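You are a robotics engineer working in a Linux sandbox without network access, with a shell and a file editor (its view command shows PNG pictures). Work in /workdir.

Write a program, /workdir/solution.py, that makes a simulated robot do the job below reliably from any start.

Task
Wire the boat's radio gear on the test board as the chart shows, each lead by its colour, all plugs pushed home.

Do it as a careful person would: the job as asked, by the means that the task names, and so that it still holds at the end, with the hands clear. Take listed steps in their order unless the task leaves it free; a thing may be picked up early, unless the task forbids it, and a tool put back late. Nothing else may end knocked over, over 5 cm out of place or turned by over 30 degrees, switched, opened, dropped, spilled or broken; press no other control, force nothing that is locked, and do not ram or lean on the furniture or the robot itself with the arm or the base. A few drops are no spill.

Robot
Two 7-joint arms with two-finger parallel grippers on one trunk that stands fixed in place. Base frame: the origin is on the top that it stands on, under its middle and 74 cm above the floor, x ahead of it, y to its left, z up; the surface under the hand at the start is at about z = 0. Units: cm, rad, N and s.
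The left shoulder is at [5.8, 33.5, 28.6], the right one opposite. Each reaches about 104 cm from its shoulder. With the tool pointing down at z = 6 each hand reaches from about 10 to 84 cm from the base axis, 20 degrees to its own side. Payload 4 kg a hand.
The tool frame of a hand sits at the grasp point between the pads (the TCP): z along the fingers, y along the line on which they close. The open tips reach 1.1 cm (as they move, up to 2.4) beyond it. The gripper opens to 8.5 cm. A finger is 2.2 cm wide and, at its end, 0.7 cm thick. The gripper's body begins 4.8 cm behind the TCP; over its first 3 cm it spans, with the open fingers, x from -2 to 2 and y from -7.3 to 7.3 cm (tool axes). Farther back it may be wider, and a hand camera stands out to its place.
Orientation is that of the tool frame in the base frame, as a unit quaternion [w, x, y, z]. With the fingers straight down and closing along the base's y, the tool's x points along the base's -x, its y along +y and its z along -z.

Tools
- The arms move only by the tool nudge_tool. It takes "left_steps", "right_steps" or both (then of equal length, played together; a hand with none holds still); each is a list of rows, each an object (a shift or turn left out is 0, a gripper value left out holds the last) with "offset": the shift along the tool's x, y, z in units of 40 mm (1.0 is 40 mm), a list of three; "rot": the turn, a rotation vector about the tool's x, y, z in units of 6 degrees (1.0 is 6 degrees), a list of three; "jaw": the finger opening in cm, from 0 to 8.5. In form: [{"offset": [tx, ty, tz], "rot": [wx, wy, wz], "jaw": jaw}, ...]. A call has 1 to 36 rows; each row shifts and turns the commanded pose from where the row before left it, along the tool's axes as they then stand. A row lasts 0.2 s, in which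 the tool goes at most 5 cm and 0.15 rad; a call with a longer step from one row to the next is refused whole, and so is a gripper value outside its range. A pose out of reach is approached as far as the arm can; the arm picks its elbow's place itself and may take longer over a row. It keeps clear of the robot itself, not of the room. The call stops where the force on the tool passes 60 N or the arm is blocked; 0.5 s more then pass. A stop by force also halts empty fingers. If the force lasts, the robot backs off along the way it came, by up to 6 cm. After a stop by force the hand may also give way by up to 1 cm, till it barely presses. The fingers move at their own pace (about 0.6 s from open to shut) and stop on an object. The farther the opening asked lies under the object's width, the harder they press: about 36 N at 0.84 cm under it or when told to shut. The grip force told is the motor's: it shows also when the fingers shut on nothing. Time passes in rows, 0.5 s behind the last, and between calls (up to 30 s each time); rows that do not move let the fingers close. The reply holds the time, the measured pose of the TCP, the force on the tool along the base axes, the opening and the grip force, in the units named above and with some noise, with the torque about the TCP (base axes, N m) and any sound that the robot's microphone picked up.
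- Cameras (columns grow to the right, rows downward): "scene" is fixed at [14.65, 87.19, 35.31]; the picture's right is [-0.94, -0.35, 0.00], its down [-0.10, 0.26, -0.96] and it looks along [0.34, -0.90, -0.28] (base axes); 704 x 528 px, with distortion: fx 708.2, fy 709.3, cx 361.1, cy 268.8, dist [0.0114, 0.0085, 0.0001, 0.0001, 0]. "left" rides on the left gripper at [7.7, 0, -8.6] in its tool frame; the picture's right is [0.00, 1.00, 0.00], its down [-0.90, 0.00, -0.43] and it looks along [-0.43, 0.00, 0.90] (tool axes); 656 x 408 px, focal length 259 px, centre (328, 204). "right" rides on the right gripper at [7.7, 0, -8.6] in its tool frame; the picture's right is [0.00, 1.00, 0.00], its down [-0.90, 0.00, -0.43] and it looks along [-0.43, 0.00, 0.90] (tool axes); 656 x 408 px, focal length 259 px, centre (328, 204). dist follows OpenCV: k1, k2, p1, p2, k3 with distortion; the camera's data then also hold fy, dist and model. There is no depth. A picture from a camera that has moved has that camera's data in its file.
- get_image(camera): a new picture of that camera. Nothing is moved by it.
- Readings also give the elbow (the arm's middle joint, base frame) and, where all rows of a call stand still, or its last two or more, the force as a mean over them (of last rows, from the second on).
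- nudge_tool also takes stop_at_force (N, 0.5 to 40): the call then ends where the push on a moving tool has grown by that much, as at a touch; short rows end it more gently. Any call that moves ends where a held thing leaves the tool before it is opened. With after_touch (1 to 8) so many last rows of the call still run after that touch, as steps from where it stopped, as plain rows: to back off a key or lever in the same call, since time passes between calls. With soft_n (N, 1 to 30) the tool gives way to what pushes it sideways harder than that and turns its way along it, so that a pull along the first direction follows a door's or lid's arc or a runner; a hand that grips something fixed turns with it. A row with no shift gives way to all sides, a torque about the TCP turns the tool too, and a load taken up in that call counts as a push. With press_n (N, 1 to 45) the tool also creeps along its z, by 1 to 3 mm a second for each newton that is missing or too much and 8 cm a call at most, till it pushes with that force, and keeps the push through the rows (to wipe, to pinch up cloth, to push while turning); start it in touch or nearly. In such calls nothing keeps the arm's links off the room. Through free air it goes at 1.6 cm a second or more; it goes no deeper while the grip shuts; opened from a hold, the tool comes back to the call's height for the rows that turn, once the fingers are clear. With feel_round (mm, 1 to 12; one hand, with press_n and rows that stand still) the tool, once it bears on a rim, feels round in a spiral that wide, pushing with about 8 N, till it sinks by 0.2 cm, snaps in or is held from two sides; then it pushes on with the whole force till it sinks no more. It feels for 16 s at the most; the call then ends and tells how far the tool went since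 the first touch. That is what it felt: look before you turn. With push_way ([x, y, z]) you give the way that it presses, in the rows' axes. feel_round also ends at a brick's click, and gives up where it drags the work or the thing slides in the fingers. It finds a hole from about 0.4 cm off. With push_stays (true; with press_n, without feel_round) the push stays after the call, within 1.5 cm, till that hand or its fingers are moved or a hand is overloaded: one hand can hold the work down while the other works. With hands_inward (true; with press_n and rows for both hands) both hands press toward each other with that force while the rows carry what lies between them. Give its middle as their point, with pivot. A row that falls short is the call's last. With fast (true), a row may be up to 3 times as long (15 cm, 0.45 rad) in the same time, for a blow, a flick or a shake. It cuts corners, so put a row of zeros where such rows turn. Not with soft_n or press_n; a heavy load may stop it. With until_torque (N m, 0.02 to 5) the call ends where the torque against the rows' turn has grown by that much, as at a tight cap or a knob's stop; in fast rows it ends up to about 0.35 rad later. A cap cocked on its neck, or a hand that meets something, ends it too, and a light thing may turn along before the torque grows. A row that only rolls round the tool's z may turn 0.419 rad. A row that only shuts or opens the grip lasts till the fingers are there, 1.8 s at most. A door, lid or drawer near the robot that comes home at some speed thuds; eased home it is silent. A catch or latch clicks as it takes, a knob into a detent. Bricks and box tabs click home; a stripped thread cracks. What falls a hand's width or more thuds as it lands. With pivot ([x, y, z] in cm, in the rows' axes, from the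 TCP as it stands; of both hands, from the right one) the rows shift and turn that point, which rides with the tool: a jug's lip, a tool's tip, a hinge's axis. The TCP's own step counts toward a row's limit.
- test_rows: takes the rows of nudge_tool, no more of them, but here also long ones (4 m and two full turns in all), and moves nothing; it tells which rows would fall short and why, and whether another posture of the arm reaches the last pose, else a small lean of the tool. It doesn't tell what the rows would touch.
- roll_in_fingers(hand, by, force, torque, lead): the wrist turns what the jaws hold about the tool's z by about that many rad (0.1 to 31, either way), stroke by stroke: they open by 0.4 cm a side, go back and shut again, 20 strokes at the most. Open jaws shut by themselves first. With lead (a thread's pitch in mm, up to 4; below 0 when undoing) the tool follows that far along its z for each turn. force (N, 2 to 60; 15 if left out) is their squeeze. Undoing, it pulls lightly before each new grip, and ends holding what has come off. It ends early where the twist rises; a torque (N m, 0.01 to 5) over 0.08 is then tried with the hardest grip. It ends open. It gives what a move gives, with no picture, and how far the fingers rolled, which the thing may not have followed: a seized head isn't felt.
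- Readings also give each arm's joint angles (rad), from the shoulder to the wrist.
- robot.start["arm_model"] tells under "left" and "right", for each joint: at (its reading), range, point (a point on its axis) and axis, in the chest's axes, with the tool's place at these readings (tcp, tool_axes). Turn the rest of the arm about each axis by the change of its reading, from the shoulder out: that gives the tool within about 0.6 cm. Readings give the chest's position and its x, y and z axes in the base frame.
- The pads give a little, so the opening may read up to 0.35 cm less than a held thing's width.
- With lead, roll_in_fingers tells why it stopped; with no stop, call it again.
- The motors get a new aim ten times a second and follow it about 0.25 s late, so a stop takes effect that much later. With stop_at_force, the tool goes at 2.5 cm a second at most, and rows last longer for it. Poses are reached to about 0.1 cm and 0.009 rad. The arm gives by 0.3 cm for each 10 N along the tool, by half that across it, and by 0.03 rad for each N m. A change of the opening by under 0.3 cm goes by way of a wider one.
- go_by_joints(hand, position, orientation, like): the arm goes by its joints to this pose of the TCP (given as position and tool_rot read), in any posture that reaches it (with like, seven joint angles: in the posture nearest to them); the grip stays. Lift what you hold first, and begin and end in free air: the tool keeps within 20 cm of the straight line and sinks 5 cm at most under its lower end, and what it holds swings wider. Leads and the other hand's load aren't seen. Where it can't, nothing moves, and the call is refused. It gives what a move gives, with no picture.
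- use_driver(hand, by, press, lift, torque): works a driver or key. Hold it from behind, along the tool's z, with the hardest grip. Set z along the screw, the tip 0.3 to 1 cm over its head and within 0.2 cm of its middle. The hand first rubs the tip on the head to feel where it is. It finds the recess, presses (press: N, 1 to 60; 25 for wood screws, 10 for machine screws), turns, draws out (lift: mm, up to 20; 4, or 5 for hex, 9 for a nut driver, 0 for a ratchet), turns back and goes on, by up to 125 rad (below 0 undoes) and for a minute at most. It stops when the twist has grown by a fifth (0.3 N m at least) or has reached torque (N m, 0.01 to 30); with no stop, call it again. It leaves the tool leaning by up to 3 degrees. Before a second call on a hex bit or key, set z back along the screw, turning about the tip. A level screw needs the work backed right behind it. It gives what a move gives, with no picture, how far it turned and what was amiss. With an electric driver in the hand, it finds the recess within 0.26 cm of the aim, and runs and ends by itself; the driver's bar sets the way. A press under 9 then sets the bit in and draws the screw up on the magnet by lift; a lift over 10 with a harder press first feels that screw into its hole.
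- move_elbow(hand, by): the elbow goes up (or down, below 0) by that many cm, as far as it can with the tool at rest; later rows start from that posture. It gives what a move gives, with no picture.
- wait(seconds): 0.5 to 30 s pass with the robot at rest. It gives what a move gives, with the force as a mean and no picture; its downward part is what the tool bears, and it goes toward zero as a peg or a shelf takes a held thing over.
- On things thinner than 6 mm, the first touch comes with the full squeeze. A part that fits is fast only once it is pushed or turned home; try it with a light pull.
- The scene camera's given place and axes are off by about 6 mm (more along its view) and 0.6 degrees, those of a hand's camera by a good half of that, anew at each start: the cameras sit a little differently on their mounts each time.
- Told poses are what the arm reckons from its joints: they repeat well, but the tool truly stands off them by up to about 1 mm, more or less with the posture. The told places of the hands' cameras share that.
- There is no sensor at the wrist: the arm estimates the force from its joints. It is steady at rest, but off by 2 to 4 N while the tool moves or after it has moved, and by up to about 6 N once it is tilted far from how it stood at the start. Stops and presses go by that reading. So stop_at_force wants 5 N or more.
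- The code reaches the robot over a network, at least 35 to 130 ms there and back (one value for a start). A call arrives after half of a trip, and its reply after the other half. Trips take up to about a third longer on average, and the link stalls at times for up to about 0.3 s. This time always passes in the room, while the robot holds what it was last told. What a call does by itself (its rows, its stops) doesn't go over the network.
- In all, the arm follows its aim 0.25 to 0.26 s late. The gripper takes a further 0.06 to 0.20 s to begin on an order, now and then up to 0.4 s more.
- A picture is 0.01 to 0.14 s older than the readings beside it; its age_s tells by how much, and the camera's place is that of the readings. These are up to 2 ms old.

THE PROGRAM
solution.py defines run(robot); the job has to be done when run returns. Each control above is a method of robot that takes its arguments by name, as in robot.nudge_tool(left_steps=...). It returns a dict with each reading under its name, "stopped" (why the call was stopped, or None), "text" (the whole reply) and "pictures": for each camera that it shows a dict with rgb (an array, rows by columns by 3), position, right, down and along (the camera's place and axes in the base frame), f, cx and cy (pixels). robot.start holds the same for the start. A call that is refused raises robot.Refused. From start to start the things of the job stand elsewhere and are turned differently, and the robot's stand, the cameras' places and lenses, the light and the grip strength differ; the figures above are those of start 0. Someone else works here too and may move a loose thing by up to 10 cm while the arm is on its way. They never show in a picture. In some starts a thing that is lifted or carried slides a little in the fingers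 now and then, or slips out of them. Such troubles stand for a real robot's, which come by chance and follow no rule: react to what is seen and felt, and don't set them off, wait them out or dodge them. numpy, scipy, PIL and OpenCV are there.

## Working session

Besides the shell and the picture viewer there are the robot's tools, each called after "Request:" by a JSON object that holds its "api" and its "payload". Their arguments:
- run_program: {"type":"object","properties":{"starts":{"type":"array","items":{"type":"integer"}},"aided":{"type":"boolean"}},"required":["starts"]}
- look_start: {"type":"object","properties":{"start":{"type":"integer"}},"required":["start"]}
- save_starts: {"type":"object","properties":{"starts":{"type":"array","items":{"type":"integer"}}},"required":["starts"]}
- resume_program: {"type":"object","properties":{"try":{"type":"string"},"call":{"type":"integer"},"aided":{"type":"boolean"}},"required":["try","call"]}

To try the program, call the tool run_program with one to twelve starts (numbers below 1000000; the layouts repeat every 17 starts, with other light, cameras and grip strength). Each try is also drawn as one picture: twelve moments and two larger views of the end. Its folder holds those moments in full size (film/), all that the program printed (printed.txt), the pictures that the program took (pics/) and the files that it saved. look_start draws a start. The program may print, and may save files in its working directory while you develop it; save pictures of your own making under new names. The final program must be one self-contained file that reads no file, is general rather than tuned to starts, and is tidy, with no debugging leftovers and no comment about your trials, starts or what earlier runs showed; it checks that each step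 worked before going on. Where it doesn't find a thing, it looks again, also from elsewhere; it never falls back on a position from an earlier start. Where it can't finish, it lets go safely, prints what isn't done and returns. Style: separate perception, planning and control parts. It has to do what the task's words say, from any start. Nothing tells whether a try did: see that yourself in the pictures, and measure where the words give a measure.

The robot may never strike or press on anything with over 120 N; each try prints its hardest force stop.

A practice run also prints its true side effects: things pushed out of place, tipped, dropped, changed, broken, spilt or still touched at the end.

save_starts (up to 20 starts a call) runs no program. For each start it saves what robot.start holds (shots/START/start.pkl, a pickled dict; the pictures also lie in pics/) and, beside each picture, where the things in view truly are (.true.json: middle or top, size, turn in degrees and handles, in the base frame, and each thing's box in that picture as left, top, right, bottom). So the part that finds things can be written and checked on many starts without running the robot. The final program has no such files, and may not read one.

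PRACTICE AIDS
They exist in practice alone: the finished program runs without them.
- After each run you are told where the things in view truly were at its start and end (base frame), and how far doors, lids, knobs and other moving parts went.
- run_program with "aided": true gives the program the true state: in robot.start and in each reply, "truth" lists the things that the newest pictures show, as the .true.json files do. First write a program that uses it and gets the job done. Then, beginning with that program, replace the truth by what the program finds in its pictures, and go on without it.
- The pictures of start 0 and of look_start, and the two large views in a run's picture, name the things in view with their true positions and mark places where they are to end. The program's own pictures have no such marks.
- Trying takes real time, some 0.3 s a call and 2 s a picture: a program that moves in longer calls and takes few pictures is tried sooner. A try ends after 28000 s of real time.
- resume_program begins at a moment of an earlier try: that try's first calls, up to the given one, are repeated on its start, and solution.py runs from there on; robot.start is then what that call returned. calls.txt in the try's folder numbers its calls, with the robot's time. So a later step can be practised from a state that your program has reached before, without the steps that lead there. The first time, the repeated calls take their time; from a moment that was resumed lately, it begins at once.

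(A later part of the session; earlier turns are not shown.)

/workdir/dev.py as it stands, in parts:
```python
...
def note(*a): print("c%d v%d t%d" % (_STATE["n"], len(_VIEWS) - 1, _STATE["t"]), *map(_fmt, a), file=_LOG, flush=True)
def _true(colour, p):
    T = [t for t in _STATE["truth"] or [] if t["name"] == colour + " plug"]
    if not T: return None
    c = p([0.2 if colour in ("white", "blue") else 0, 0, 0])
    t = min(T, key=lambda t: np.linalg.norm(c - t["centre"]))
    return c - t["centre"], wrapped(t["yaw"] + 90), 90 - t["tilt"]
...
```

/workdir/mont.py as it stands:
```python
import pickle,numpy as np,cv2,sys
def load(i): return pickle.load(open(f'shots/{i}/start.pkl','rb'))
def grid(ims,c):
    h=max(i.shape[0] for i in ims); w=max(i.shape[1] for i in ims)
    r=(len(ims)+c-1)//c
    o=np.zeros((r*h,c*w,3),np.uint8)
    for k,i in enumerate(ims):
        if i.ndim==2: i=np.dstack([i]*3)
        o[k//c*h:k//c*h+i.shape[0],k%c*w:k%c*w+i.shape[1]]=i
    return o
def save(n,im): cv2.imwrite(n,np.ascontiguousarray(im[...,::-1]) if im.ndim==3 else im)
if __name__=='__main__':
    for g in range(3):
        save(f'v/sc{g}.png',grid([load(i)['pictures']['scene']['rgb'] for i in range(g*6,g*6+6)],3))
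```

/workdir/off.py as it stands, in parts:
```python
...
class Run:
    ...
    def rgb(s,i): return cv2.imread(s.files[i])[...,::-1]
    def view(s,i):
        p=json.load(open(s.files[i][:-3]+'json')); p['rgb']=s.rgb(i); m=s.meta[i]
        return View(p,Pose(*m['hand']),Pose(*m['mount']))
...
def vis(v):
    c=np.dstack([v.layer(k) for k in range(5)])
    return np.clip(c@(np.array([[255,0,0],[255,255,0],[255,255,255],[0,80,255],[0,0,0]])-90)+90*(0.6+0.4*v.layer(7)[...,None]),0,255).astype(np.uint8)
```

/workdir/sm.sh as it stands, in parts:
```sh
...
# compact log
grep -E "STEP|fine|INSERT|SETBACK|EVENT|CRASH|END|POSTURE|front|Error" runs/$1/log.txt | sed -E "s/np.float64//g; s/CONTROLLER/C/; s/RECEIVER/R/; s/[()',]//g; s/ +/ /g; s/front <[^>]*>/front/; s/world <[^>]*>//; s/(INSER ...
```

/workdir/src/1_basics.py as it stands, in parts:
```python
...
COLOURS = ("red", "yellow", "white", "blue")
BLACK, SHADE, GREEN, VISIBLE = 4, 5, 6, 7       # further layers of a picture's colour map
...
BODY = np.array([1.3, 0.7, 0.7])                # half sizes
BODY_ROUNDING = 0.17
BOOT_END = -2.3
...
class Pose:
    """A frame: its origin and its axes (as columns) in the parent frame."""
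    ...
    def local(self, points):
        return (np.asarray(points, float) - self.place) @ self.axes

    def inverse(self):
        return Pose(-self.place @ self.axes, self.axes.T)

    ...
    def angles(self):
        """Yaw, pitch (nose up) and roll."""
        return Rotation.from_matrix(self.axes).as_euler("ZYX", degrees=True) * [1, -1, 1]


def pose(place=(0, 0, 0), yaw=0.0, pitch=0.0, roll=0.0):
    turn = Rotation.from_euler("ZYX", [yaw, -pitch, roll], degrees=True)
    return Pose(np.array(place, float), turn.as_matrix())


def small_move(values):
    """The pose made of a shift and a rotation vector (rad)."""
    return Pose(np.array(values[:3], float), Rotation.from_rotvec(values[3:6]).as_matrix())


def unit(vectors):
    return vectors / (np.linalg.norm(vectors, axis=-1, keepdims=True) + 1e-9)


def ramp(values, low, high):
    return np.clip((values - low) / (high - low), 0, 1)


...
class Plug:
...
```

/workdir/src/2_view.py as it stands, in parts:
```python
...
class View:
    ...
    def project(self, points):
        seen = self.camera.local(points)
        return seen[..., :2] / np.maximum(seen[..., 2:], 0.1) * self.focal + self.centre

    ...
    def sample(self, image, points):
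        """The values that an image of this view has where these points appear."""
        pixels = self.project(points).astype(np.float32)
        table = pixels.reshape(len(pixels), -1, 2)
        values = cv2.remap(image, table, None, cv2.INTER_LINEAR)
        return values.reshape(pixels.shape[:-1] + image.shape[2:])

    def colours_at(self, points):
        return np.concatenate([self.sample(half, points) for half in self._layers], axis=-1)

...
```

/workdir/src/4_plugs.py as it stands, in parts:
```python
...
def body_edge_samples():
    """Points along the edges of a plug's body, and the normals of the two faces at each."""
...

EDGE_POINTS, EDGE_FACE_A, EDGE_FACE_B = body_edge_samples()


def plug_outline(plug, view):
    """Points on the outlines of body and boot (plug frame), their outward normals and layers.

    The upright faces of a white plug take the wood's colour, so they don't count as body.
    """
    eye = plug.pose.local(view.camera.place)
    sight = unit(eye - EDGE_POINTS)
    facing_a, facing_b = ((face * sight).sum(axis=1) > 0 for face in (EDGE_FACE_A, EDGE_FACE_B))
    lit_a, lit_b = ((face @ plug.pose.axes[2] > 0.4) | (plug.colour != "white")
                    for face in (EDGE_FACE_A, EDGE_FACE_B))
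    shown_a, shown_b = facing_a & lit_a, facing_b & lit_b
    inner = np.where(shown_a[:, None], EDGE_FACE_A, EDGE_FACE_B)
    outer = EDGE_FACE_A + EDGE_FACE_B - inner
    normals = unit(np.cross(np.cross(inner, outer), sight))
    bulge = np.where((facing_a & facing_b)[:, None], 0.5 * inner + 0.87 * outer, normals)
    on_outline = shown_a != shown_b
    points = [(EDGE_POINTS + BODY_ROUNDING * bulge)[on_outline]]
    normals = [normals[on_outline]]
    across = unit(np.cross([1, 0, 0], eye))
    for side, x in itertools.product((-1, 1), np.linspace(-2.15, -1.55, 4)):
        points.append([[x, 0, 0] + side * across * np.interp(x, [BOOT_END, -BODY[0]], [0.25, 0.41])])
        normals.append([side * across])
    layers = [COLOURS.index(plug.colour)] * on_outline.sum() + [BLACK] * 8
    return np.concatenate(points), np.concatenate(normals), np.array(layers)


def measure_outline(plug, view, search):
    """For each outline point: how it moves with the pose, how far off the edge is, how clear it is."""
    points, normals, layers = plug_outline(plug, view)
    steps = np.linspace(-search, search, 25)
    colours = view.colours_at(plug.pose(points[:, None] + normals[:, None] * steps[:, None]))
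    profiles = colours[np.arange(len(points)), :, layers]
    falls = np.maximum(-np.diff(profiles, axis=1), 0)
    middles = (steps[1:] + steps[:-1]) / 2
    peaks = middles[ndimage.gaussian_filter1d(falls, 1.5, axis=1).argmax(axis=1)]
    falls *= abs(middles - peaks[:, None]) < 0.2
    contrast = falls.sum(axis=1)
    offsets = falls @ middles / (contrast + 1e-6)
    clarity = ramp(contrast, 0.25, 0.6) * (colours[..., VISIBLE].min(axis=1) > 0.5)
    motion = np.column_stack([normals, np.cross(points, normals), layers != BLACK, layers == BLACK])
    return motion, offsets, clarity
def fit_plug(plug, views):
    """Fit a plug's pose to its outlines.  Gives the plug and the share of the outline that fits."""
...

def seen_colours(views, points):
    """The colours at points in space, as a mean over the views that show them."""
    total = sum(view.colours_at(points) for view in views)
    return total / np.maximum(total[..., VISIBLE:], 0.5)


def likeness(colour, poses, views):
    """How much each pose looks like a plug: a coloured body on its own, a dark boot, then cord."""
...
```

View /workdir/v/a.png

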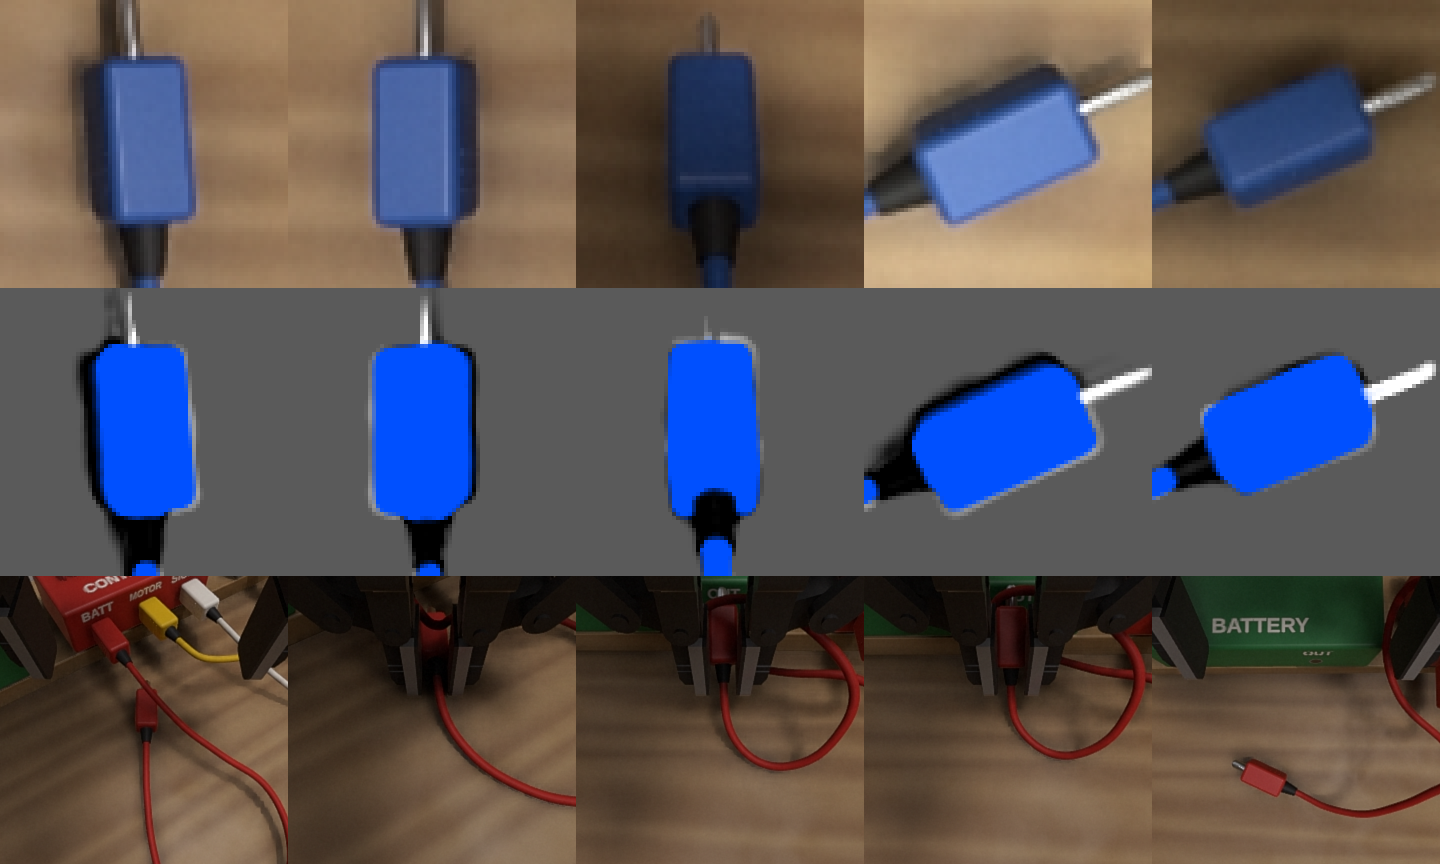

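```bash
cd /workdir && sed -n '/^7[2-6] /p' runs/007_start1/moves.txt | cut -c1-420; cat > ev.py <<'E'
"""close-up fit errors on recorded runs"""
from off import *
import off,re,sys,os
def cases(pat):
    for d in sorted(glob.glob('/workdir/runs/'+pat)):
        if not os.path.exists(d+'/dev.pkl'): continue
        r=Run(d.split('/')[-1])
        for l in open(d+'/log.txt'):
            m=re.match(r'c\d+ v(\d+) t\d+ +fine (\w+) <(.*?)\|(.*?)>',l)
            if m:
                i=int(m[1]); p=Plug(m[2],pose([float(x) for x in m[3].split()],*[float(x) for x in m[4].split()]))
                yield r,i,p
if __name__=='__main__':
    E={c:[] for c in COLOURS}
    for r,i,p in cases(sys.argv[1]):
        if not r.meta[i]['truth']: continue
        views=[r.view(k) for k in (i-2,i-1,i)]
        q,fit=fit_plug(p,views)
        off._STATE['truth']=r.meta[i]['truth']; t=off._true(p.colour,q.pose)
        e=[*t[0],q.pose.angles[1]+t[2],q.pose.angles[2],fit]
        E[p.colour].append(e)
        if abs(e[3])>4 or abs(e[2])>0.2: print(r.dir[-12:],i,p.colour,np.array(e),-t[2])
    for c in COLOURS: print(c,len(E[c]),np.mean(E[c],0),np.std(E[c],0))
E
python3 ev.py '007*' | tail -4
cat > t.py <<'E'
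from ev import *
def light(rgb):
    light = np.log(cv2.GaussianBlur(rgb, (0, 0), 0.7) + 8)
    w=np.median(light[:len(light) // 2:3, ::3].reshape(-1, 3), axis=0)
    return light-w,w
n=0
for r,i,p in cases('007*'):
    if p.colour!='blue': continue
    n+=1
    if n%4!=1: continue
    off._STATE['truth']=r.meta[i]['truth']; t=off._true(p.colour,p.pose)
    P=pose(p.pose.place*[1,1,0]+[0,0,.7],p.pose.angles[0])
    for k in (i-2,i-1,i):
        v=r.view(k); L,w=light(v.rgb); s=np.sign(P.local(v.camera.place)[1])
        o=v.sample(L,P([[0,0,.7],[0,.7*s,-.25],[0,1.0*s,-.7],[-1.7,0,0.2]]))
        print(r.dir[-7:],k,'wood %.2f'%(w[0]-w[2]),'b-r',o[:,2]-o[:,0],'b',o[:,2])
E
python3 t.py
```

```text
73 99.7 nudge r <41.17 10.03 4.82|0.1 -2.7 0.2> F [1.1, 0.6, -0.3] 1.41 36.9 J [0.68 0.90 -0.34 1.38 0.28 0.93 2.07]
74 109.5 nudge r <42.66 10.01 5.06|0.2 -7.1 -1.1> F [-0.4, 0.9, 0.0] 1.41 36.5 J [0.64 0.97 -0.37 1.24 0.25 1.08 2.14] the right tool went since the first touch: [0.4, 0.03, 0.17] stopped in row 3 (right hand): it sank and bears again, or is held from two sides; the commanded pose is now the measured one
76 111.3 nudge r <40.43 10.05 5.08|0.3 -7.5 -1.4> F [1.0, 0.1, 1.6] 1.41 37.1 J [0.66 0.95 -0.38 1.30 0.25 1.05 2.11]
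red 6 [-0.09  0.04 -0.    0.25  2.54  0.9 ] [0.08 0.08 0.04 1.13 1.2  0.06]
yellow 6 [-0.1  -0.01  0.05  1.91  1.59  0.93] [0.05 0.05 0.04 0.55 5.09 0.01]
white 7 [-0.09  0.03 -0.1  -0.27  7.64  0.92] [0.04 0.06 0.06 1.95 4.42 0.03]
blue 35 [-0.1   0.03  0.13  8.06 -4.92  0.86] [0.04 0.05 0.07 4.17 4.56 0.05]
_start0 63 wood 0.50 b-r [1.13 0.62 0.12 0.46] b [ 0.67 -0.51 -0.13 -0.46]
_start0 64 wood 0.51 b-r [1.41 0.86 0.04 0.46] b [ 0.06 -0.31 -0.63 -0.93]
_start0 65 wood 0.51 b-r [ 1.49  1.03 -0.02  0.45] b [ 0.22 -0.18 -0.89 -0.79]
_start0 92 wood 0.49 b-r [1.39 0.97 0.06 0.45] b [ 0.36 -0.08 -0.31 -0.69]
_start0 93 wood 0.50 b-r [1.26 1.01 0.06 0.47] b [ 0.52  0.31 -0.15 -0.51]
_start0 94 wood 0.46 b-r [1.41 0.93 0.02 0.41] b [ 0.2   0.11 -0.42 -0.74]
_start0 112 wood 0.51 b-r [1.4  1.01 0.07 0.46] b [ 0.36 -0.07 -0.26 -0.7 ]
_start0 113 wood 0.51 b-r [1.29 0.91 0.07 0.48] b [ 0.47  0.25 -0.21 -0.56]
_start0 114 wood 0.45 b-r [1.42 1.11 0.04 0.41] b [ 0.19  0.16 -0.4  -0.87]
_start1 99 wood 0.51 b-r [1.25 0.58 0.11 0.47] b [ 0.59 -0.65 -0.06 -0.53]
_start1 100 wood 0.51 b-r [1.29 0.59 0.12 0.48] b [ 0.54 -0.27 -0.05 -0.45]
_start1 101 wood 0.53 b-r [1.47 1.09 0.02 0.48] b [ 0.1  -0.23 -0.85 -0.67]
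_start1 131 wood 0.51 b-r [1.24 0.53 0.09 0.47] b [ 0.6  -0.6  -0.06 -0.58]
_start1 132 wood 0.51 b-r [1.28 0.53 0.11 0.48] b [ 0.53 -0.28 -0.04 -0.47]
_start1 133 wood 0.53 b-r [1.45 1.08 0.01 0.5 ] b [ 0.1  -0.24 -0.79 -0.71]
_start1 163 wood 0.51 b-r [1.22 0.55 0.04 0.46] b [ 0.59 -0.66 -0.28 -0.5 ]
_start1 164 wood 0.51 b-r [1.29 0.82 0.09 0.47] b [ 0.53 -0.29 -0.14 -0.47]
_start1 165 wood 0.50 b-r [ 1.42  0.71 -0.03  0.44] b [ 0.21 -0.35 -0.85 -0.85]
_start1 195 wood 0.50 b-r [1.22 0.59 0.04 0.46] b [ 0.59 -0.61 -0.25 -0.52]
_start1 196 wood 0.51 b-r [1.28 0.72 0.1  0.47] b [ 0.53 -0.31 -0.15 -0.46]
_start1 197 wood 0.48 b-r [ 1.42  0.98 -0.01  0.42] b [ 0.02 -0.16 -0.86 -0.79]
_start2 75 wood 0.27 b-r [1.24 0.5  0.08 0.45] b [ 0.56 -0.14 -0.08 -0.36]
_start2 76 wood 0.27 b-r [1.21 0.55 0.04 0.44] b [ 0.57 -0.64 -0.24 -0.53]
_start2 77 wood 0.31 b-r [ 1.5   0.97 -0.    0.49] b [ 0.38 -0.06 -0.67 -0.76]
_start2 107 wood 0.26 b-r [1.22 0.45 0.05 0.42] b [ 0.57 -0.12 -0.11 -0.44]
_start2 108 wood 0.29 b-r [1.18 0.74 0.16 0.46] b [ 0.64 -0.5  -0.1  -0.43]
_start2 109 wood 0.28 b-r [1.46 0.92 0.03 0.42] b [ 0.39 -0.12 -0.78 -0.86]
```

```bash
cd /workdir && ls runs; grep -l snap runs/00[2-5]*/*.txt; grep -B9 -A3 -m1 snap $(grep -l snap runs/00[2-5]*/printed.txt | head -1) | cut -c1-220
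```

```text
002_start0
003_start0
003_start17
003_start34
004_start0
005_start11
005_start16
005_start3
007_start0
007_start1
007_start2
runs/004_start0/log.txt
```

```bash
cd /workdir && grep -B5 -A2 snap runs/004_start0/log.txt | cut -c1-170 | head -50
```

```text
17.5 l [41.85 25.    4.8 ] -> [41.75, 24.95, 4.82] [ 0.2 -0.3 -0.1] F [-1.8, 1.2, -0.4] M [-0.14, -0.28, -0.06] 1.41 35.9 
18.6 l [42.05 25.    4.8 ] -> [42.04, 24.97, 4.8] [-0.1  0.1 -0.2] F [-3.6, -1.4, -0.4] M [-0.16, -0.28, -0.14] 1.41 35.4 
19.8 l [42.25 25.    4.8 ] -> [42.19, 24.98, 4.81] [-0.2  0.3  0.2] F [-5.3, -2.0, 1.0] M [-0.27, -0.22, -0.15] 1.41 35.9 
21.0 l [42.45 25.    4.8 ] -> [42.32, 24.97, 4.79] [-0.1 -0.1 -0.2] F [-7.3, -2.4, 1.2] M [-0.26, -0.2, -0.1] 1.41 36.2 
22.2 l [42.65 25.    4.8 ] -> [42.42, 24.97, 4.81] [ 0.5  0.2 -0.2] F [-10.9, -3.4, 3.4] M [-0.26, -0.34, -0.14] 1.41 35.7 
23.4 l [42.85 25.    4.8 ] -> [42.88, 24.99, 4.83] [-0.2  0.   0.1] F [-11.3, -5.0, 3.7] M [-0.11, -0.37, 0.0] 1.41 35.5  heard: snap
24.6 l [43.05 25.    4.8 ] -> [42.89, 24.99, 4.83] [-0.2  0.1  0. ] F [-13.8, -4.5, 6.9] M [-0.13, -0.4, 0.01] 1.41 35.7 
25.8 l [43.25 25.    4.8 ] -> [42.91, 24.98, 4.83] [0.1 0.5 0. ] F [-22.5, -4.0, 9.6] M [-0.13, -0.48, -0.01] 1.41 36.2 
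--
48.9 l [41.85 17.12  4.8 ] -> [41.84, 17.07, 4.82] [ 0.3  0.2 -0.2] F [-0.4, 0.2, -0.8] M [-0.09, -0.25, 0.09] 1.41 35.8 
50.1 l [42.05 17.12  4.8 ] -> [41.99, 16.97, 4.76] [-0.3  0.   0. ] F [-4.8, -1.1, 0.1] M [-0.32, -0.55, -0.06] 1.41 36.3 
51.3 l [42.25 17.12  4.8 ] -> [42.08, 17.0, 4.77] [-0.1  0.2 -0.1] F [-7.0, -4.2, -1.3] M [-0.31, -0.44, -0.19] 1.41 36.5 
52.5 l [42.45 17.12  4.8 ] -> [42.3, 17.01, 4.76] [-0.2  0.3 -0.2] F [-8.8, -5.6, -0.4] M [-0.37, -0.34, -0.29] 1.41 36.1 
53.7 l [42.65 17.12  4.8 ] -> [42.44, 17.0, 4.76] [-0.2  0.  -0.3] F [-12.4, -6.9, -0.3] M [-0.42, -0.26, -0.28] 1.41 36.1 
54.9 l [42.85 17.12  4.8 ] -> [42.86, 16.98, 4.77] [0.2 0.1 0. ] F [-12.2, -8.1, -2.8] M [-0.6, -0.3, -0.35] 1.41 36.1  heard: snap
56.1 l [43.05 17.12  4.8 ] -> [42.87, 17.0, 4.77] [-0.2  0.1  0. ] F [-15.3, -9.7, -2.6] M [-0.68, -0.32, -0.37] 1.41 36.0 
57.3 l [43.25 17.12  4.8 ] -> [42.88, 17.01, 4.78] [-0.3  0.5 -0.2] F [-20.8, -12.8, -3.1] M [-0.7, -0.22, -0.37] 1.41 35.8 
--
81.0 l [41.85 13.5   5.  ] -> [41.86, 13.5, 4.97] [-0.3 -0.3 -0.2] F [0.3, 0.1, -1.1] M [-0.03, 0.03, 0.24] 1.41 36.3 
82.2 l [42.05 13.5   5.  ] -> [41.96, 13.5, 5.03] [0.2 0.1 0.3] F [-3.8, -0.6, 0.5] M [-0.09, -0.11, 0.18] 1.41 36.0 
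83.3 l [42.25 13.5   5.  ] -> [42.08, 13.52, 4.82] [0.  0.3 0. ] F [-6.2, -0.6, -3.7] M [-0.09, -0.17, 0.16] 1.41 35.5 
84.5 l [42.45 13.5   5.  ] -> [42.11, 13.53, 4.84] [ 0.1  0.8 -0.1] F [-9.4, -1.2, -5.9] M [-0.11, 0.04, 0.17] 1.41 35.4 
85.7 l [42.65 13.5   5.  ] -> [42.49, 13.46, 4.7] [ 0.   0.6 -0.2] F [-10.7, -2.4, -13.4] M [-0.15, 0.2, 0.17] 1.41 36.0 
86.9 l [42.85 13.5   5.  ] -> [42.81, 13.47, 4.69] [-0.1  0.2  0. ] F [-11.0, -2.9, -18.7] M [-0.12, 0.2, 0.17] 1.41 36.0  heard: snap
88.1 l [43.05 13.5   5.  ] -> [42.82, 13.48, 4.75] [-0.1  0.5 -0.1] F [-12.6, -5.5, -23.1] M [0.01, 0.22, 0.14] 1.41 35.6 
89.3 l [43.25 13.5   5.  ] -> [42.89, 13.49, 4.78] [ 0.1  0.2 -0.3] F [-17.2, -5.5, -27.3] M [-0.17, 0.54, 0.17] 1.41 35.9 
--
152.5 l [41.8 10.   4.8] -> [41.78, 9.96, 4.83] [ 0.  -0.1  0.1] F [-3.1, 0.8, -1.3] M [-0.2, -0.54, -0.06] 1.41 35.8  stops so far: 2, the hardest at 60 N
153.7 l [42.  10.   4.8] -> [41.93, 9.98, 4.85] [-0.1  0.1 -0.1] F [-5.7, -1.5, -0.4] M [-0.02, -0.56, -0.06] 1.41 35.6  stops so far: 2, the hardest at 60 N
154.9 l [42.2 10.   4.8] -> [42.2, 10.0, 4.83] [-0.2  0.  -0.2] F [-4.8, -2.0, 2.3] M [-0.16, -0.46, -0.1] 1.41 35.3  stops so far: 2, the hardest at 60 N
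156.1 l [42.4 10.   4.8] -> [42.32, 9.99, 4.85] [-0.2  0.1 -0.2] F [-6.2, -1.3, 3.4] M [-0.25, -0.46, -0.05] 1.41 35.4  stops so far: 2, the hardest at 60 N
157.3 l [42.6 10.   4.8] -> [42.42, 9.96, 4.83] [ 0.3 -0.1  0. ] F [-8.8, -1.3, 6.2] M [-0.27, -0.4, -0.01] 1.41 35.5  stops so far: 2, the hardest at 60 N
158.4 l [42.8 10.   4.8] -> [42.83, 9.97, 4.82] [0.1 0.1 0.2] F [-9.2, -0.3, 6.8] M [-0.39, -0.31, -0.01] 1.41 35.9  heard: snap stops so far: 2, the hardest at 60 N
159.6 l [43.  10.   4.8] -> [42.96, 9.99, 4.82] [-0.5  0.1 -0.1] F [-9.3, 0.0, 6.5] M [-0.31, -0.32, 0.0] 1.41 35.9  stops so far: 2, the hardest at 60 N
160.8 l [43.2 10.   4.8] -> [42.97, 9.97, 4.82] [0.  0.2 0. ] F [-14.0, -0.6, 6.7] M [-0.37, -0.38, -0.07] 1.41 34.8  stops so far: 2, the hardest at 60 N
--
218.4 r [42.   -5.7   4.97] -> [41.71, -5.67, 4.9] [-0.3  0.5  0.1] F [-9.0, -0.8, -1.0] M [-0.11, -0.15, -0.19] 1.41 35.7  stops so far: 2, the hardest at 60 N
219.7 r [42.2  -5.7   4.97] -> [42.3, -5.68, 4.79] [ 0.   0.2 -0.1] F [-2.1, -1.7, -6.2] M [0.31, 0.55, 0.0] 1.41 36.1  stops so far: 2, the hardest at 60 N
220.8 r [42.4  -5.7   4.97] -> [42.32, -5.69, 4.82] [0.1 0.6 0. ] F [-3.7, 0.8, -11.5] M [0.03, 0.63, 0.0] 1.41 35.2  stops so far: 2, the hardest at 60 N
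222.0 r [42.6  -5.7   4.97] -> [42.36, -5.69, 4.81] [0.1 0.1 0.2] F [-7.0, 3.0, -12.2] M [-0.09, 0.51, 0.0] 1.41 35.6  stops so far: 2, the hardest at 60 N
223.2 r [42.8  -5.7   4.97] -> [42.52, -5.69, 4.84] [0.  0.5 0.3] F [-12.3, 1.4, -13.8] M [-0.08, 0.36, -0.01] 1.41 35.6  stops so far: 2, the hardest at 60 N
224.4 r [43.   -5.7   4.97] -> [42.97, -5.65, 4.79] [-0.3  0.1 -0.3] F [-11.2, 3.1, -16.6] M [-0.12, 0.57, 0.06] 1.41 35.6  heard: snap stops so far: 2, the hardest at 60
225.6 r [43.2  -5.7   4.97] -> [42.97, -5.69, 4.8] [0.2 0.3 0.3] F [-15.4, 3.0, -18.3] M [0.04, 0.4, 0.02] 1.41 35.3  stops so far: 2, the hardest at 60 N
226.8 r [43.4  -5.7   4.97] -> [42.98, -5.68, 4.81] [-0.1  0.3  0. ] F [-22.1, 2.8, -21.5] M [0.23, 0.46, 0.09] 1.41 35.2  stops so far: 2, the hardest at 60 N
--
240.4 r [ 28.66 -18.32   2.5 ] -> [28.74, -18.34, 2.55] [ -0.1  -0.1 -74. ] F [-0.8, -0.2, -1.3] M [0.04, -0.09, -0.08] 1.41 35.5  stops so far: 2, the hardest at 60 N
241.7 r [ 28.66 -18.32   6.5 ] -> [28.68, -18.28, 6.57] [  0.2   0.1 -74. ] F [-0.3, -1.1, -0.3] M [0.19, -0.01, -0.08] 1.41 36.2  stops so far: 2, the hardest at 60 N
244.3 r [ 40.   -19.8    6.75] -> [40.06, -19.77, 6.66] [ 0.1  0.3 -0.2] F [-1.1, 0.1, -1.1] M [0.09, -0.17, -0.12] 1.41 36.1  stops so far: 2, the hardest at 60 N
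245.5 r [ 40.5  -19.8    5.05] -> [40.43, -19.83, 5.06] [-0.2 -0.3  0.2] F [-0.7, 0.4, 0.7] M [-0.1, -0.04, -0.05] 1.41 35.6  stops so far: 2, the hardest at 60 N
246.8 r [ 41.2  -19.8    5.05] -> [41.26, -19.76, 5.08] [0.1 0.2 0.2] F [-0.6, -0.9, -0.5] M [0.07, -0.07, 0.0] 1.41 35.6  stops so far: 2, the hardest at 60 N
```

```bash
cd /workdir && grep "v65 " runs/007_start1/log.txt | sed 's/np.float64//g'; sed -n '/^18[4-9] /p' runs/007_start1/moves.txt | cut -c1-100; grep -m1 -o "stopped in row 10.*" runs/007_start1/moves.txt; cat > t.py <<'E'
from off import *
import off
r=Run('007_start1')
def crop(v,p,s=2,w=80):
    c=v.project(p).astype(int)
    a=[v.rgb.astype(np.uint8),vis(v)]
    return [cv2.resize(np.pad(x,((w,w),(w,w),(0,0)))[c[1]:c[1]+2*w,c[0]:c[0]+2*w][::-1,::-1],None,fx=s,fy=s,interpolation=cv2.INTER_LINEAR) for x in a]
A=[crop(r.view(i),np.array([38.7,17.2,.7]))[0] for i in (63,64,65,66)]
A+=[crop(r.view(i),np.array([35.9,28.7,1]),4,40)[k] for i in (71,72) for k in (0,1)]
save('v/a.png',grid(A,4))
views=[r.view(71),r.view(72)]
print([t for t in r.meta[72]['truth'] if t['name']=='red plug'])
for roll in (0,30,-30):
    p,f=fit_plug(Plug('red',pose([35.9,28.5,1],69,0,roll)),views); note(p.pose,f,likeness('red',[p.pose],views))
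E
python3 t.py
```

```text
c183 v65 t269 likeness [1.67]
c183 v65 t269    fine red <38.68 17.20 0.68|-32.7 -1.3 2.7> 0.78 err [-0.12 0.10 -0.02] -33.00 0
c183 v65 t269 approach [((0.97), 0.55, -3.5, 0.0, 1.0, 134.0), ((1.01), 0.55, 0.0, -5.0, 0.0, 105.0), ((5.46), 0.55, 0.0, 0.0, 105.0, 105.0)]
184 271.5 nudge l <35.47 19.24 7.13|-32.5 -0.1 0.1> F [2.2, -0.3, -1.2] 2.2 0.2 J [-0.06 0.57 -0.68 
185 275.4 nudge l <38.40 17.30 2.45|-32.6 -0.1 0.1> F [-0.2, -0.1, -1.6] 2.24 0.4 J [0.05 0.72 -0.56
186 277.0 nudge l <38.50 17.32 2.41|-32.5 -0.1 0.1> F [-0.2, 0.0, -1.2] 1.44 36.5 J [0.05 0.72 -0.56
188 279.4 nudge l <40.75 25.09 7.15|0.0 1.0 -0.1> F [-0.7, -0.3, -0.9] 1.44 36.5 J [-0.17 0.56 -0.54
189 281.0 nudge l <40.69 25.03 4.64|-0.1 1.0 0.0> F [-0.1, -0.4, -1.2] 1.41 36.8 J [-0.12 0.62 -0.47
stopped in row 10 (left hand): the force on the tool changed by as much as was asked; the commanded pose now lies on the row's line, as far along as the tool got
[{'name': 'red plug', 'centre': [37.5, 28.3, 0.8], 'size': [1.4, 1.4, 4.6], 'yaw': -25.0, 'tilt': 90, 'foot_top_z': [0.0, 1.6]}, {'name': 'red plug', 'centre': [43.0, 17.1, 3.0], 'size': [1.4, 1.4, 4.6], 'yaw': -92.0, 'tilt': 90, 'foot_top_z': [2.3, 3.8]}]
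c0 v-1 t0 <36.92 28.47 -2.15|65.2 4.9 -15.3> 0.58 [1.21]
c0 v-1 t0 <35.94 28.55 1.34|65.5 14.3 11.1> 0.41 [0.68]
c0 v-1 t0 <35.94 28.55 1.36|65.6 14.5 11.2> 0.41 [0.68]
```

View /workdir/v/a.png

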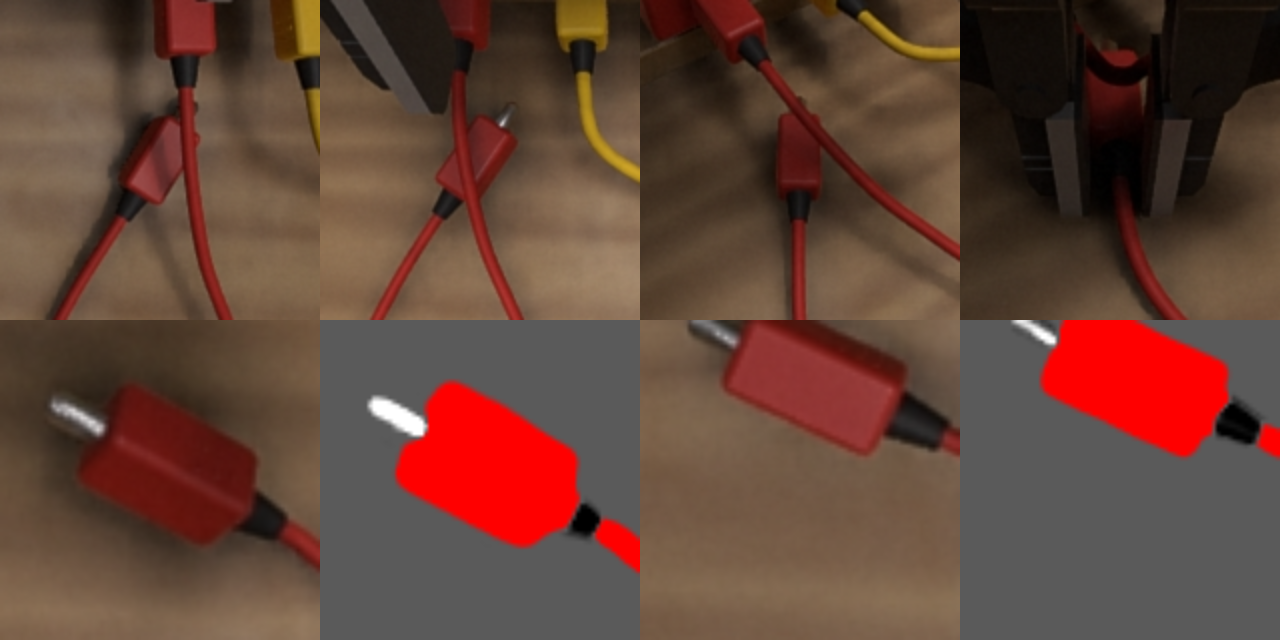

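```bash
cd /workdir && cat > t.py <<'E'
from off import *
r=Run('007_start1')
for i,m in enumerate(r.meta):
    if 67<i<130 and m['truth']:
        T=[(t['centre'],t['yaw'],t['tilt']) for t in m['truth'] if t['name']=='red plug' and t['centre'][1]>20]
        L=[(t['centre'],t['foot_top_z']) for t in m['truth'] if t['name']=='red lead']
        if T and i%2: print(i,T,L)
E
python3 t.py | head -16; ls runs/007_start1/film
```

```text
00_0s.png
01_40s.png
02_86s.png
03_130s.png
04_186s.png
05_259s.png
06_412s.png
07_578s.png
08_719s.png
09_862s.png
10_1069s.png
11_1236s.pngTraceback (most recent call last):
  File "/workdir/t.py", line 6, in <module>
    L=[(t['centre'],t['foot_top_z']) for t in m['truth'] if t['name']=='red lead']
                    ~^^^^^^^^^^^^^^
KeyError: 'foot_top_z'
```

```bash
cd /workdir && cat > t.py <<'E'
from off import *
r=Run('007_start1')
save('v/a.png',grid([r.rgb(i)[::-1,::-1] for i in (71,81)],2))
E
python3 t.py
```

```text
(no output)
```

View /workdir/v/a.png

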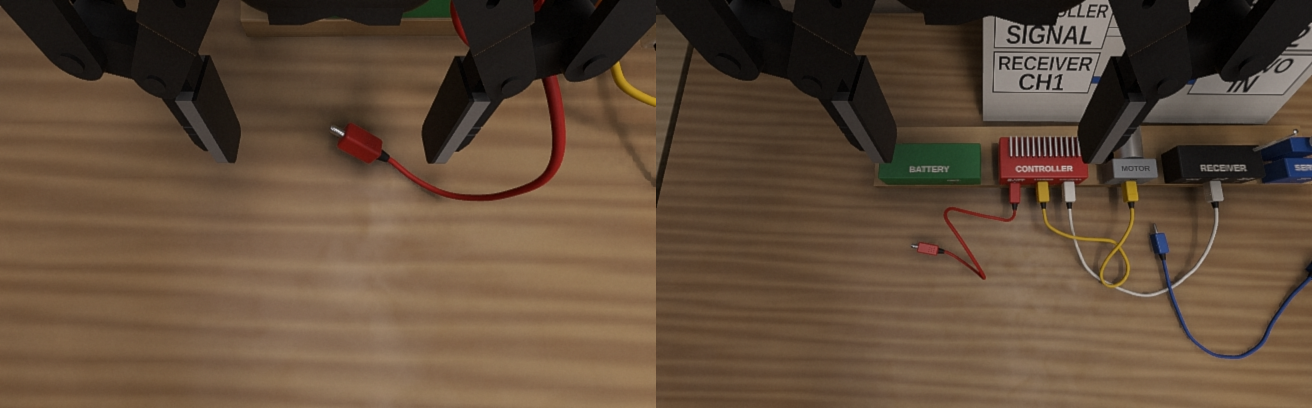

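```bash
cd /workdir && cat > t.py <<'E'
from off import *
r=Run('007_start1')
for i,m in enumerate(r.meta):
    if 67<i and m['truth']:
        T=[(t['centre'],t['yaw'],t['tilt']) for t in m['truth'] if t['name']=='red plug' and t['centre'][1]>20]
        L=[(t['centre']) for t in m['truth'] if t['name']=='red lead']
        if T: print(i,T,L)
E
python3 t.py | head -12; grep "survey red" runs/007_start1/log.txt | grep -v "<4[23]" | tail -8 | cut -c1-120;  cat > t.py <<'E'
from off import *
r=Run('007_start1')
print([t['yaw'] for m in r.meta[60:] for t in m['truth'] if t['name']=='yellow plug' and t['centre'][1]<5][:60])
E
python3 t.py
```

```text
68 [([42.8, 25.3, 3.4], -90.0, 133)] [[40.9, 22.5, 3.1]]
69 [([36.0, 28.5, 1.4], -62.0, 111)] [[36.5, 22.4, 5.1]]
70 [([36.0, 28.5, 1.4], -62.0, 111)] [[36.5, 22.4, 5.1]]
71 [([36.0, 28.5, 1.4], -62.0, 111)] [[36.5, 22.4, 5.1]]
72 [([37.5, 28.3, 0.8], -25.0, 90)] [[40.4, 20.8, 5.4]]
73 [([35.9, 28.7, 1.0], -101.0, 102)] [[36.6, 22.4, 5.1]]
74 [([35.9, 28.7, 1.0], -101.0, 102)] [[36.6, 22.4, 5.1]]
75 [([35.9, 28.7, 1.0], -101.0, 102)] [[36.6, 22.4, 5.1]]
76 [([35.9, 28.7, 1.0], -101.0, 102)] [[36.6, 22.4, 5.1]]
77 [([35.9, 28.7, 1.0], -101.0, 102)] [[36.6, 22.4, 5.1]]
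78 [([35.9, 28.7, 1.0], -101.0, 102)] [[36.6, 22.4, 5.1]]
79 [([35.9, 28.7, 1.0], -101.0, 102)] [[36.6, 22.4, 5.1]]
c472 v154 t824    survey red <35.82 28.60 1.24|80.3 0.3 -0.5> 2.40 err [-0.08 -0.10 0.24] -11.00 -12
c498 v162 t876    survey red <35.81 28.67 0.98|80.2 3.1 -0.4> 2.53 err [-0.09 -0.03 -0.02] -11.00 -12
c524 v170 t923    survey red <35.81 28.68 0.95|80.0 2.2 -1.1> 2.54 err [-0.09 -0.02 -0.05] -11.00 -12
c550 v178 t978    survey red <35.81 28.63 1.07|80.1 1.2 -1.1> 2.55 err [-0.09 -0.07 0.07] -11.00 -12
c576 v186 t1027    survey red <35.80 28.69 0.96|80.2 2.0 -0.8> 2.53 err [-0.10 -0.01 -0.04] -11.00 -12
c602 v194 t1079    survey red <35.81 28.65 1.04|80.1 2.7 -1.1> 2.56 err [-0.09 -0.05 0.04] -11.00 -12
c628 v202 t1133    survey red <35.81 28.66 1.03|79.9 2.6 -1.2> 2.58 err [-0.09 -0.04 0.03] -11.00 -12
c654 v210 t1187    survey red <35.77 28.64 1.01|79.7 3.9 3.3> 2.59 err [-0.13 -0.06 0.01] -11.00 -12
[162.0, 159.0, 159.0, 159.0, 159.0, 159.0, 159.0, 159.0, 159.0, 159.0, 159.0, 159.0, 159.0, 159.0, 159.0, 159.0, 159.0, 159.0, 159.0, 159.0, 159.0, 159.0, 159.0, 159.0, 159.0, 159.0, 159.0, 159.0, 159.0, 159.0, 159.0, 159.0, 159.0, 159.0, 159.0, 159.0, 159.0, 159.0, 159.0, 159.0, 159.0, 159.0, 159.0, 159.0, 159.0, 159.0, 159.0, 159.0, 159.0, 159.0, 159.0, 159.0, 159.0, 158.0, 158.0, 158.0, 158.0, 158.0, 158.0, 158.0]
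```

```bash
cd /workdir && python3 - <<'E'
import re
s=open('src/4_plugs.py').read()
a=s.index('def plug_outline'); b=s.index('def seen_colours')
s=s[:a]+'''def plug_outline(plug, view):
    """Points on the outlines of body and boot (plug frame), their outward normals and their kinds.

    The upright faces of a white plug take the wood's colour, so they don't count as body.
    """
    eye = plug.pose.local(view.camera.place)
    sight = unit(eye - EDGE_POINTS)
    facing_a, facing_b = ((face * sight).sum(axis=1) > 0 for face in (EDGE_FACE_A, EDGE_FACE_B))
    lit_a, lit_b = ((face @ plug.pose.axes[2] > 0.4) | (face[:, 0] < 0) | (plug.colour != "white")
                    for face in (EDGE_FACE_A, EDGE_FACE_B))
    shown_a, shown_b = facing_a & lit_a, facing_b & lit_b
    inner = np.where(shown_a[:, None], EDGE_FACE_A, EDGE_FACE_B)
    outer = EDGE_FACE_A + EDGE_FACE_B - inner
    normals = unit(np.cross(np.cross(inner, outer), sight))
    bulge = np.where((facing_a & facing_b)[:, None], 0.5 * inner + 0.87 * outer, normals)
    kinds = np.where(inner @ plug.pose.axes[2] > 0.4, TOP_EDGE, FOOT_EDGE)
    on_outline = (shown_a != shown_b) & ((inner[:, 0] >= 0) | (abs(EDGE_POINTS[:, 1]) > 0.4))
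    outline = list(zip(*(part[on_outline] for part in (EDGE_POINTS + BODY_ROUNDING * bulge, normals, kinds))))
    across, upward = unit(np.cross([1, 0, 0], eye)), unit(eye * [0, 1, 1])
    for side in (-1, 1):
        for x in np.linspace(-2.15, -1.55, 4):
            radius = np.interp(x, [BOOT_END, -BODY[0]], [0.25, 0.41])
            outline.append(([x, 0, 0] + side * radius * across, side * across, BOOT_EDGE))
        for spread in (0.03, 0.08):
            end = [BOOT_END, 0, 0] + 0.21 * upward + side * spread * across
            outline.append((end, unit(np.cross(across, eye - end)), BOOT_EDGE))
    return (np.array(part) for part in zip(*outline))


def measure_outline(plug, view, search):
    """For each outline point: how it moves with the pose, how far off the edge is, how clear it is."""
    points, normals, kinds = plug_outline(plug, view)
    steps = np.linspace(-search, search, 25)
    colours = view.colours_at(plug.pose(points[:, None] + normals[:, None] * steps[:, None]))
    profiles = colours[np.arange(len(points)), :, np.where(kinds == BOOT_EDGE, BLACK, COLOURS.index(plug.colour))]
    falls = np.maximum(-np.diff(profiles, axis=1), 0)
    middles = (steps[1:] + steps[:-1]) / 2
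    peaks = middles[ndimage.gaussian_filter1d(falls, 1.5, axis=1).argmax(axis=1)]
    falls *= abs(middles - peaks[:, None]) < 0.2
    contrast = falls.sum(axis=1)
    offsets = falls @ middles / (contrast + 1e-6)
    clarity = ramp(contrast, 0.25, 0.6) * (colours[..., VISIBLE].min(axis=1) > 0.5)
    return np.column_stack([normals, np.cross(points, normals), np.eye(3)[kinds]]), offsets, clarity


def fit_plug(plug, views, gripped=False):
    """Fit a plug's pose to its outlines.  Gives the plug and the share of the outline that fits.

    Each kind of edge may seem swollen or shrunk.  A loose plug is drawn toward lying level, and a
    gripped one toward the pose that it is expected in.
    """
    restraint = np.diag(GRIPPED_RESTRAINT if gripped else LOOSE_RESTRAINT)
    expected, swelling = plug.pose, np.zeros(3)
    for search in (0.7, 0.7, 0.6, 0.5, 0.4, 0.3, 0.3, 0.25, 0.25, 0.25):
        measured = zip(*(measure_outline(plug, view, search) for view in views))
        motion, offsets, clarity = (np.concatenate(part) for part in measured)
        drawn = plug.pose.inverse() @ (expected if gripped else pose(plug.pose.place, plug.pose.angles[0]))
        drawn = [*drawn.place, *Rotation.from_matrix(drawn.axes).as_rotvec(), *SWELL]
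        change = np.concatenate([np.zeros(6), swelling])
        for scale in (search, search / 3, search / 6):
            weights = np.sqrt(clarity * (motion[:, 6:] @ EDGE_TRUST) / (1 + ((offsets - motion @ change) / scale) ** 2))
            change = np.linalg.lstsq(np.vstack([motion * weights[:, None], restraint]),
                                     np.concatenate([offsets * weights, restraint @ drawn]), rcond=None)[0]
        moved = plug.pose @ small_move(change)
        quarter_turns = round(moved.angles[2] / 90)
        plug, swelling = Plug(plug.colour, moved @ pose(roll=-90 * quarter_turns)), change[6:]
    SCORES["swelling"] = swelling  # DEV
    return plug, np.mean(clarity * (abs(offsets - motion @ change) < 0.1))


'''+s[b:]
s=s.replace('''= body_edge_samples()
''','''= body_edge_samples()
TOP_EDGE, FOOT_EDGE, BOOT_EDGE = range(3)
EDGE_TRUST = [1.0, 0.3, 1.0]
SWELL = [0.02, 0, 0]
LOOSE_RESTRAINT = [0.05, 0.05, 0.1, 0.25, 0.15, 0.05, 1.0, 0.3, 1.0]    # on shifts, turns and swellings
GRIPPED_RESTRAINT = [0.3, 0.5, 0.3, 5.0, 0.4, 5.0, 1.0, 1.0, 1.0]
''')
open('src/4_plugs.py','w').write(s)
E
cat > ev.py <<'E'
"""close-up fit errors on recorded runs"""
from off import *
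import off,re,sys,os
def runs(pat):
    for d in sorted(glob.glob('/workdir/runs/'+pat)):
        if os.path.exists(d+'/dev.pkl'): yield Run(d.split('/')[-1])
def cases(pat):
    for r in runs(pat):
        seen=[]
        for l in open(r.dir+'/log.txt'):
            m=re.match(r'c\d+ v(\d+) t\d+ +fine (\w+) <(.*?)\|(.*?)>',l)
            if m and r.meta[int(m[1])]['truth']:
                i=int(m[1]); p=Plug(m[2],pose([float(x) for x in m[3].split()],*[float(x) for x in m[4].split()]))
                if any(np.linalg.norm(p.pose.place-q)<.4 for q in seen): continue
                seen.append(p.pose.place)
                yield r,i,p,[r.view(k) for k in (i-2,i-1,i)]
def held(pat,tag='front'):
    for r in runs(pat):
        for i,m in enumerate(r.meta):
            if m.get('tag')==tag and m['truth']: yield r,i,Plug(m['colour'],Pose(*m['hand'])@Pose(*m['held'])),[r.view(i)]
def score(C,gripped=False,verbose=False):
    E={c:[] for c in COLOURS}
    for r,i,p,views in C:
        q,fit=fit_plug(p,views,gripped)
        off._STATE['truth']=r.meta[i]['truth']; t=off._true(p.colour,q.pose)
        if t is None: continue
        e=[*t[0],q.pose.angles[1]+t[2],q.pose.angles[2],fit,*off.SCORES['swelling']]
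        if abs(t[0]).max()<.8: E[p.colour].append(e)
        if verbose and (abs(e[3])>verbose or abs(e[2])>0.05*verbose): print(r.dir[-12:],i,p.colour,np.array(e),-t[2])
    for c in COLOURS: print(c[:3],len(E[c]),np.mean(E[c],0),np.std(E[c],0)[[0,2,3,4,5]])
E
cat > t.py <<'E'
from ev import *
C=list(cases('007*')); score(C)
H=list(held('007*')); score(H,True)
E
python3 t.py
```

```text
red 6 [-0.06  0.03 -0.04 -0.78  2.61  0.9   0.02  0.02 -0.06] [0.07 0.03 0.99 1.39 0.05]
yel 6 [-0.08 -0.01 -0.04  0.85  1.7   0.93  0.04 -0.01 -0.08] [0.05 0.06 0.63 4.67 0.02]
whi 7 [-0.07  0.02 -0.08 -1.36  6.36  0.9   0.05  0.04 -0.04] [0.04 0.05 2.07 3.99 0.06]
blu 16 [-0.07 -0.02 -0.03  0.15 -5.52  0.85 -0.   -0.06 -0.02] [0.05 0.04 1.17 3.44 0.04]
red 5 [-0.04 -0.02  0.02 -2.37 -0.13  0.93  0.01  0.01 -0.01] [0.05 0.03 0.62 0.2  0.04]
yel 6 [-0.04  0.05  0.   -1.49 -0.15  0.98 -0.01 -0.   -0.02] [0.06 0.04 0.84 0.27 0.02]
whi 7 [ 0.02  0.03 -0.02  0.85  0.01  0.86 -0.06 -0.01  0.  ] [0.05 0.04 0.66 0.14 0.05]
blu 29 [-0.13  0.07  0.06 -2.59 -0.07  0.99  0.   -0.   -0.02] [0.04 0.04 0.55 0.22 0.01]
```

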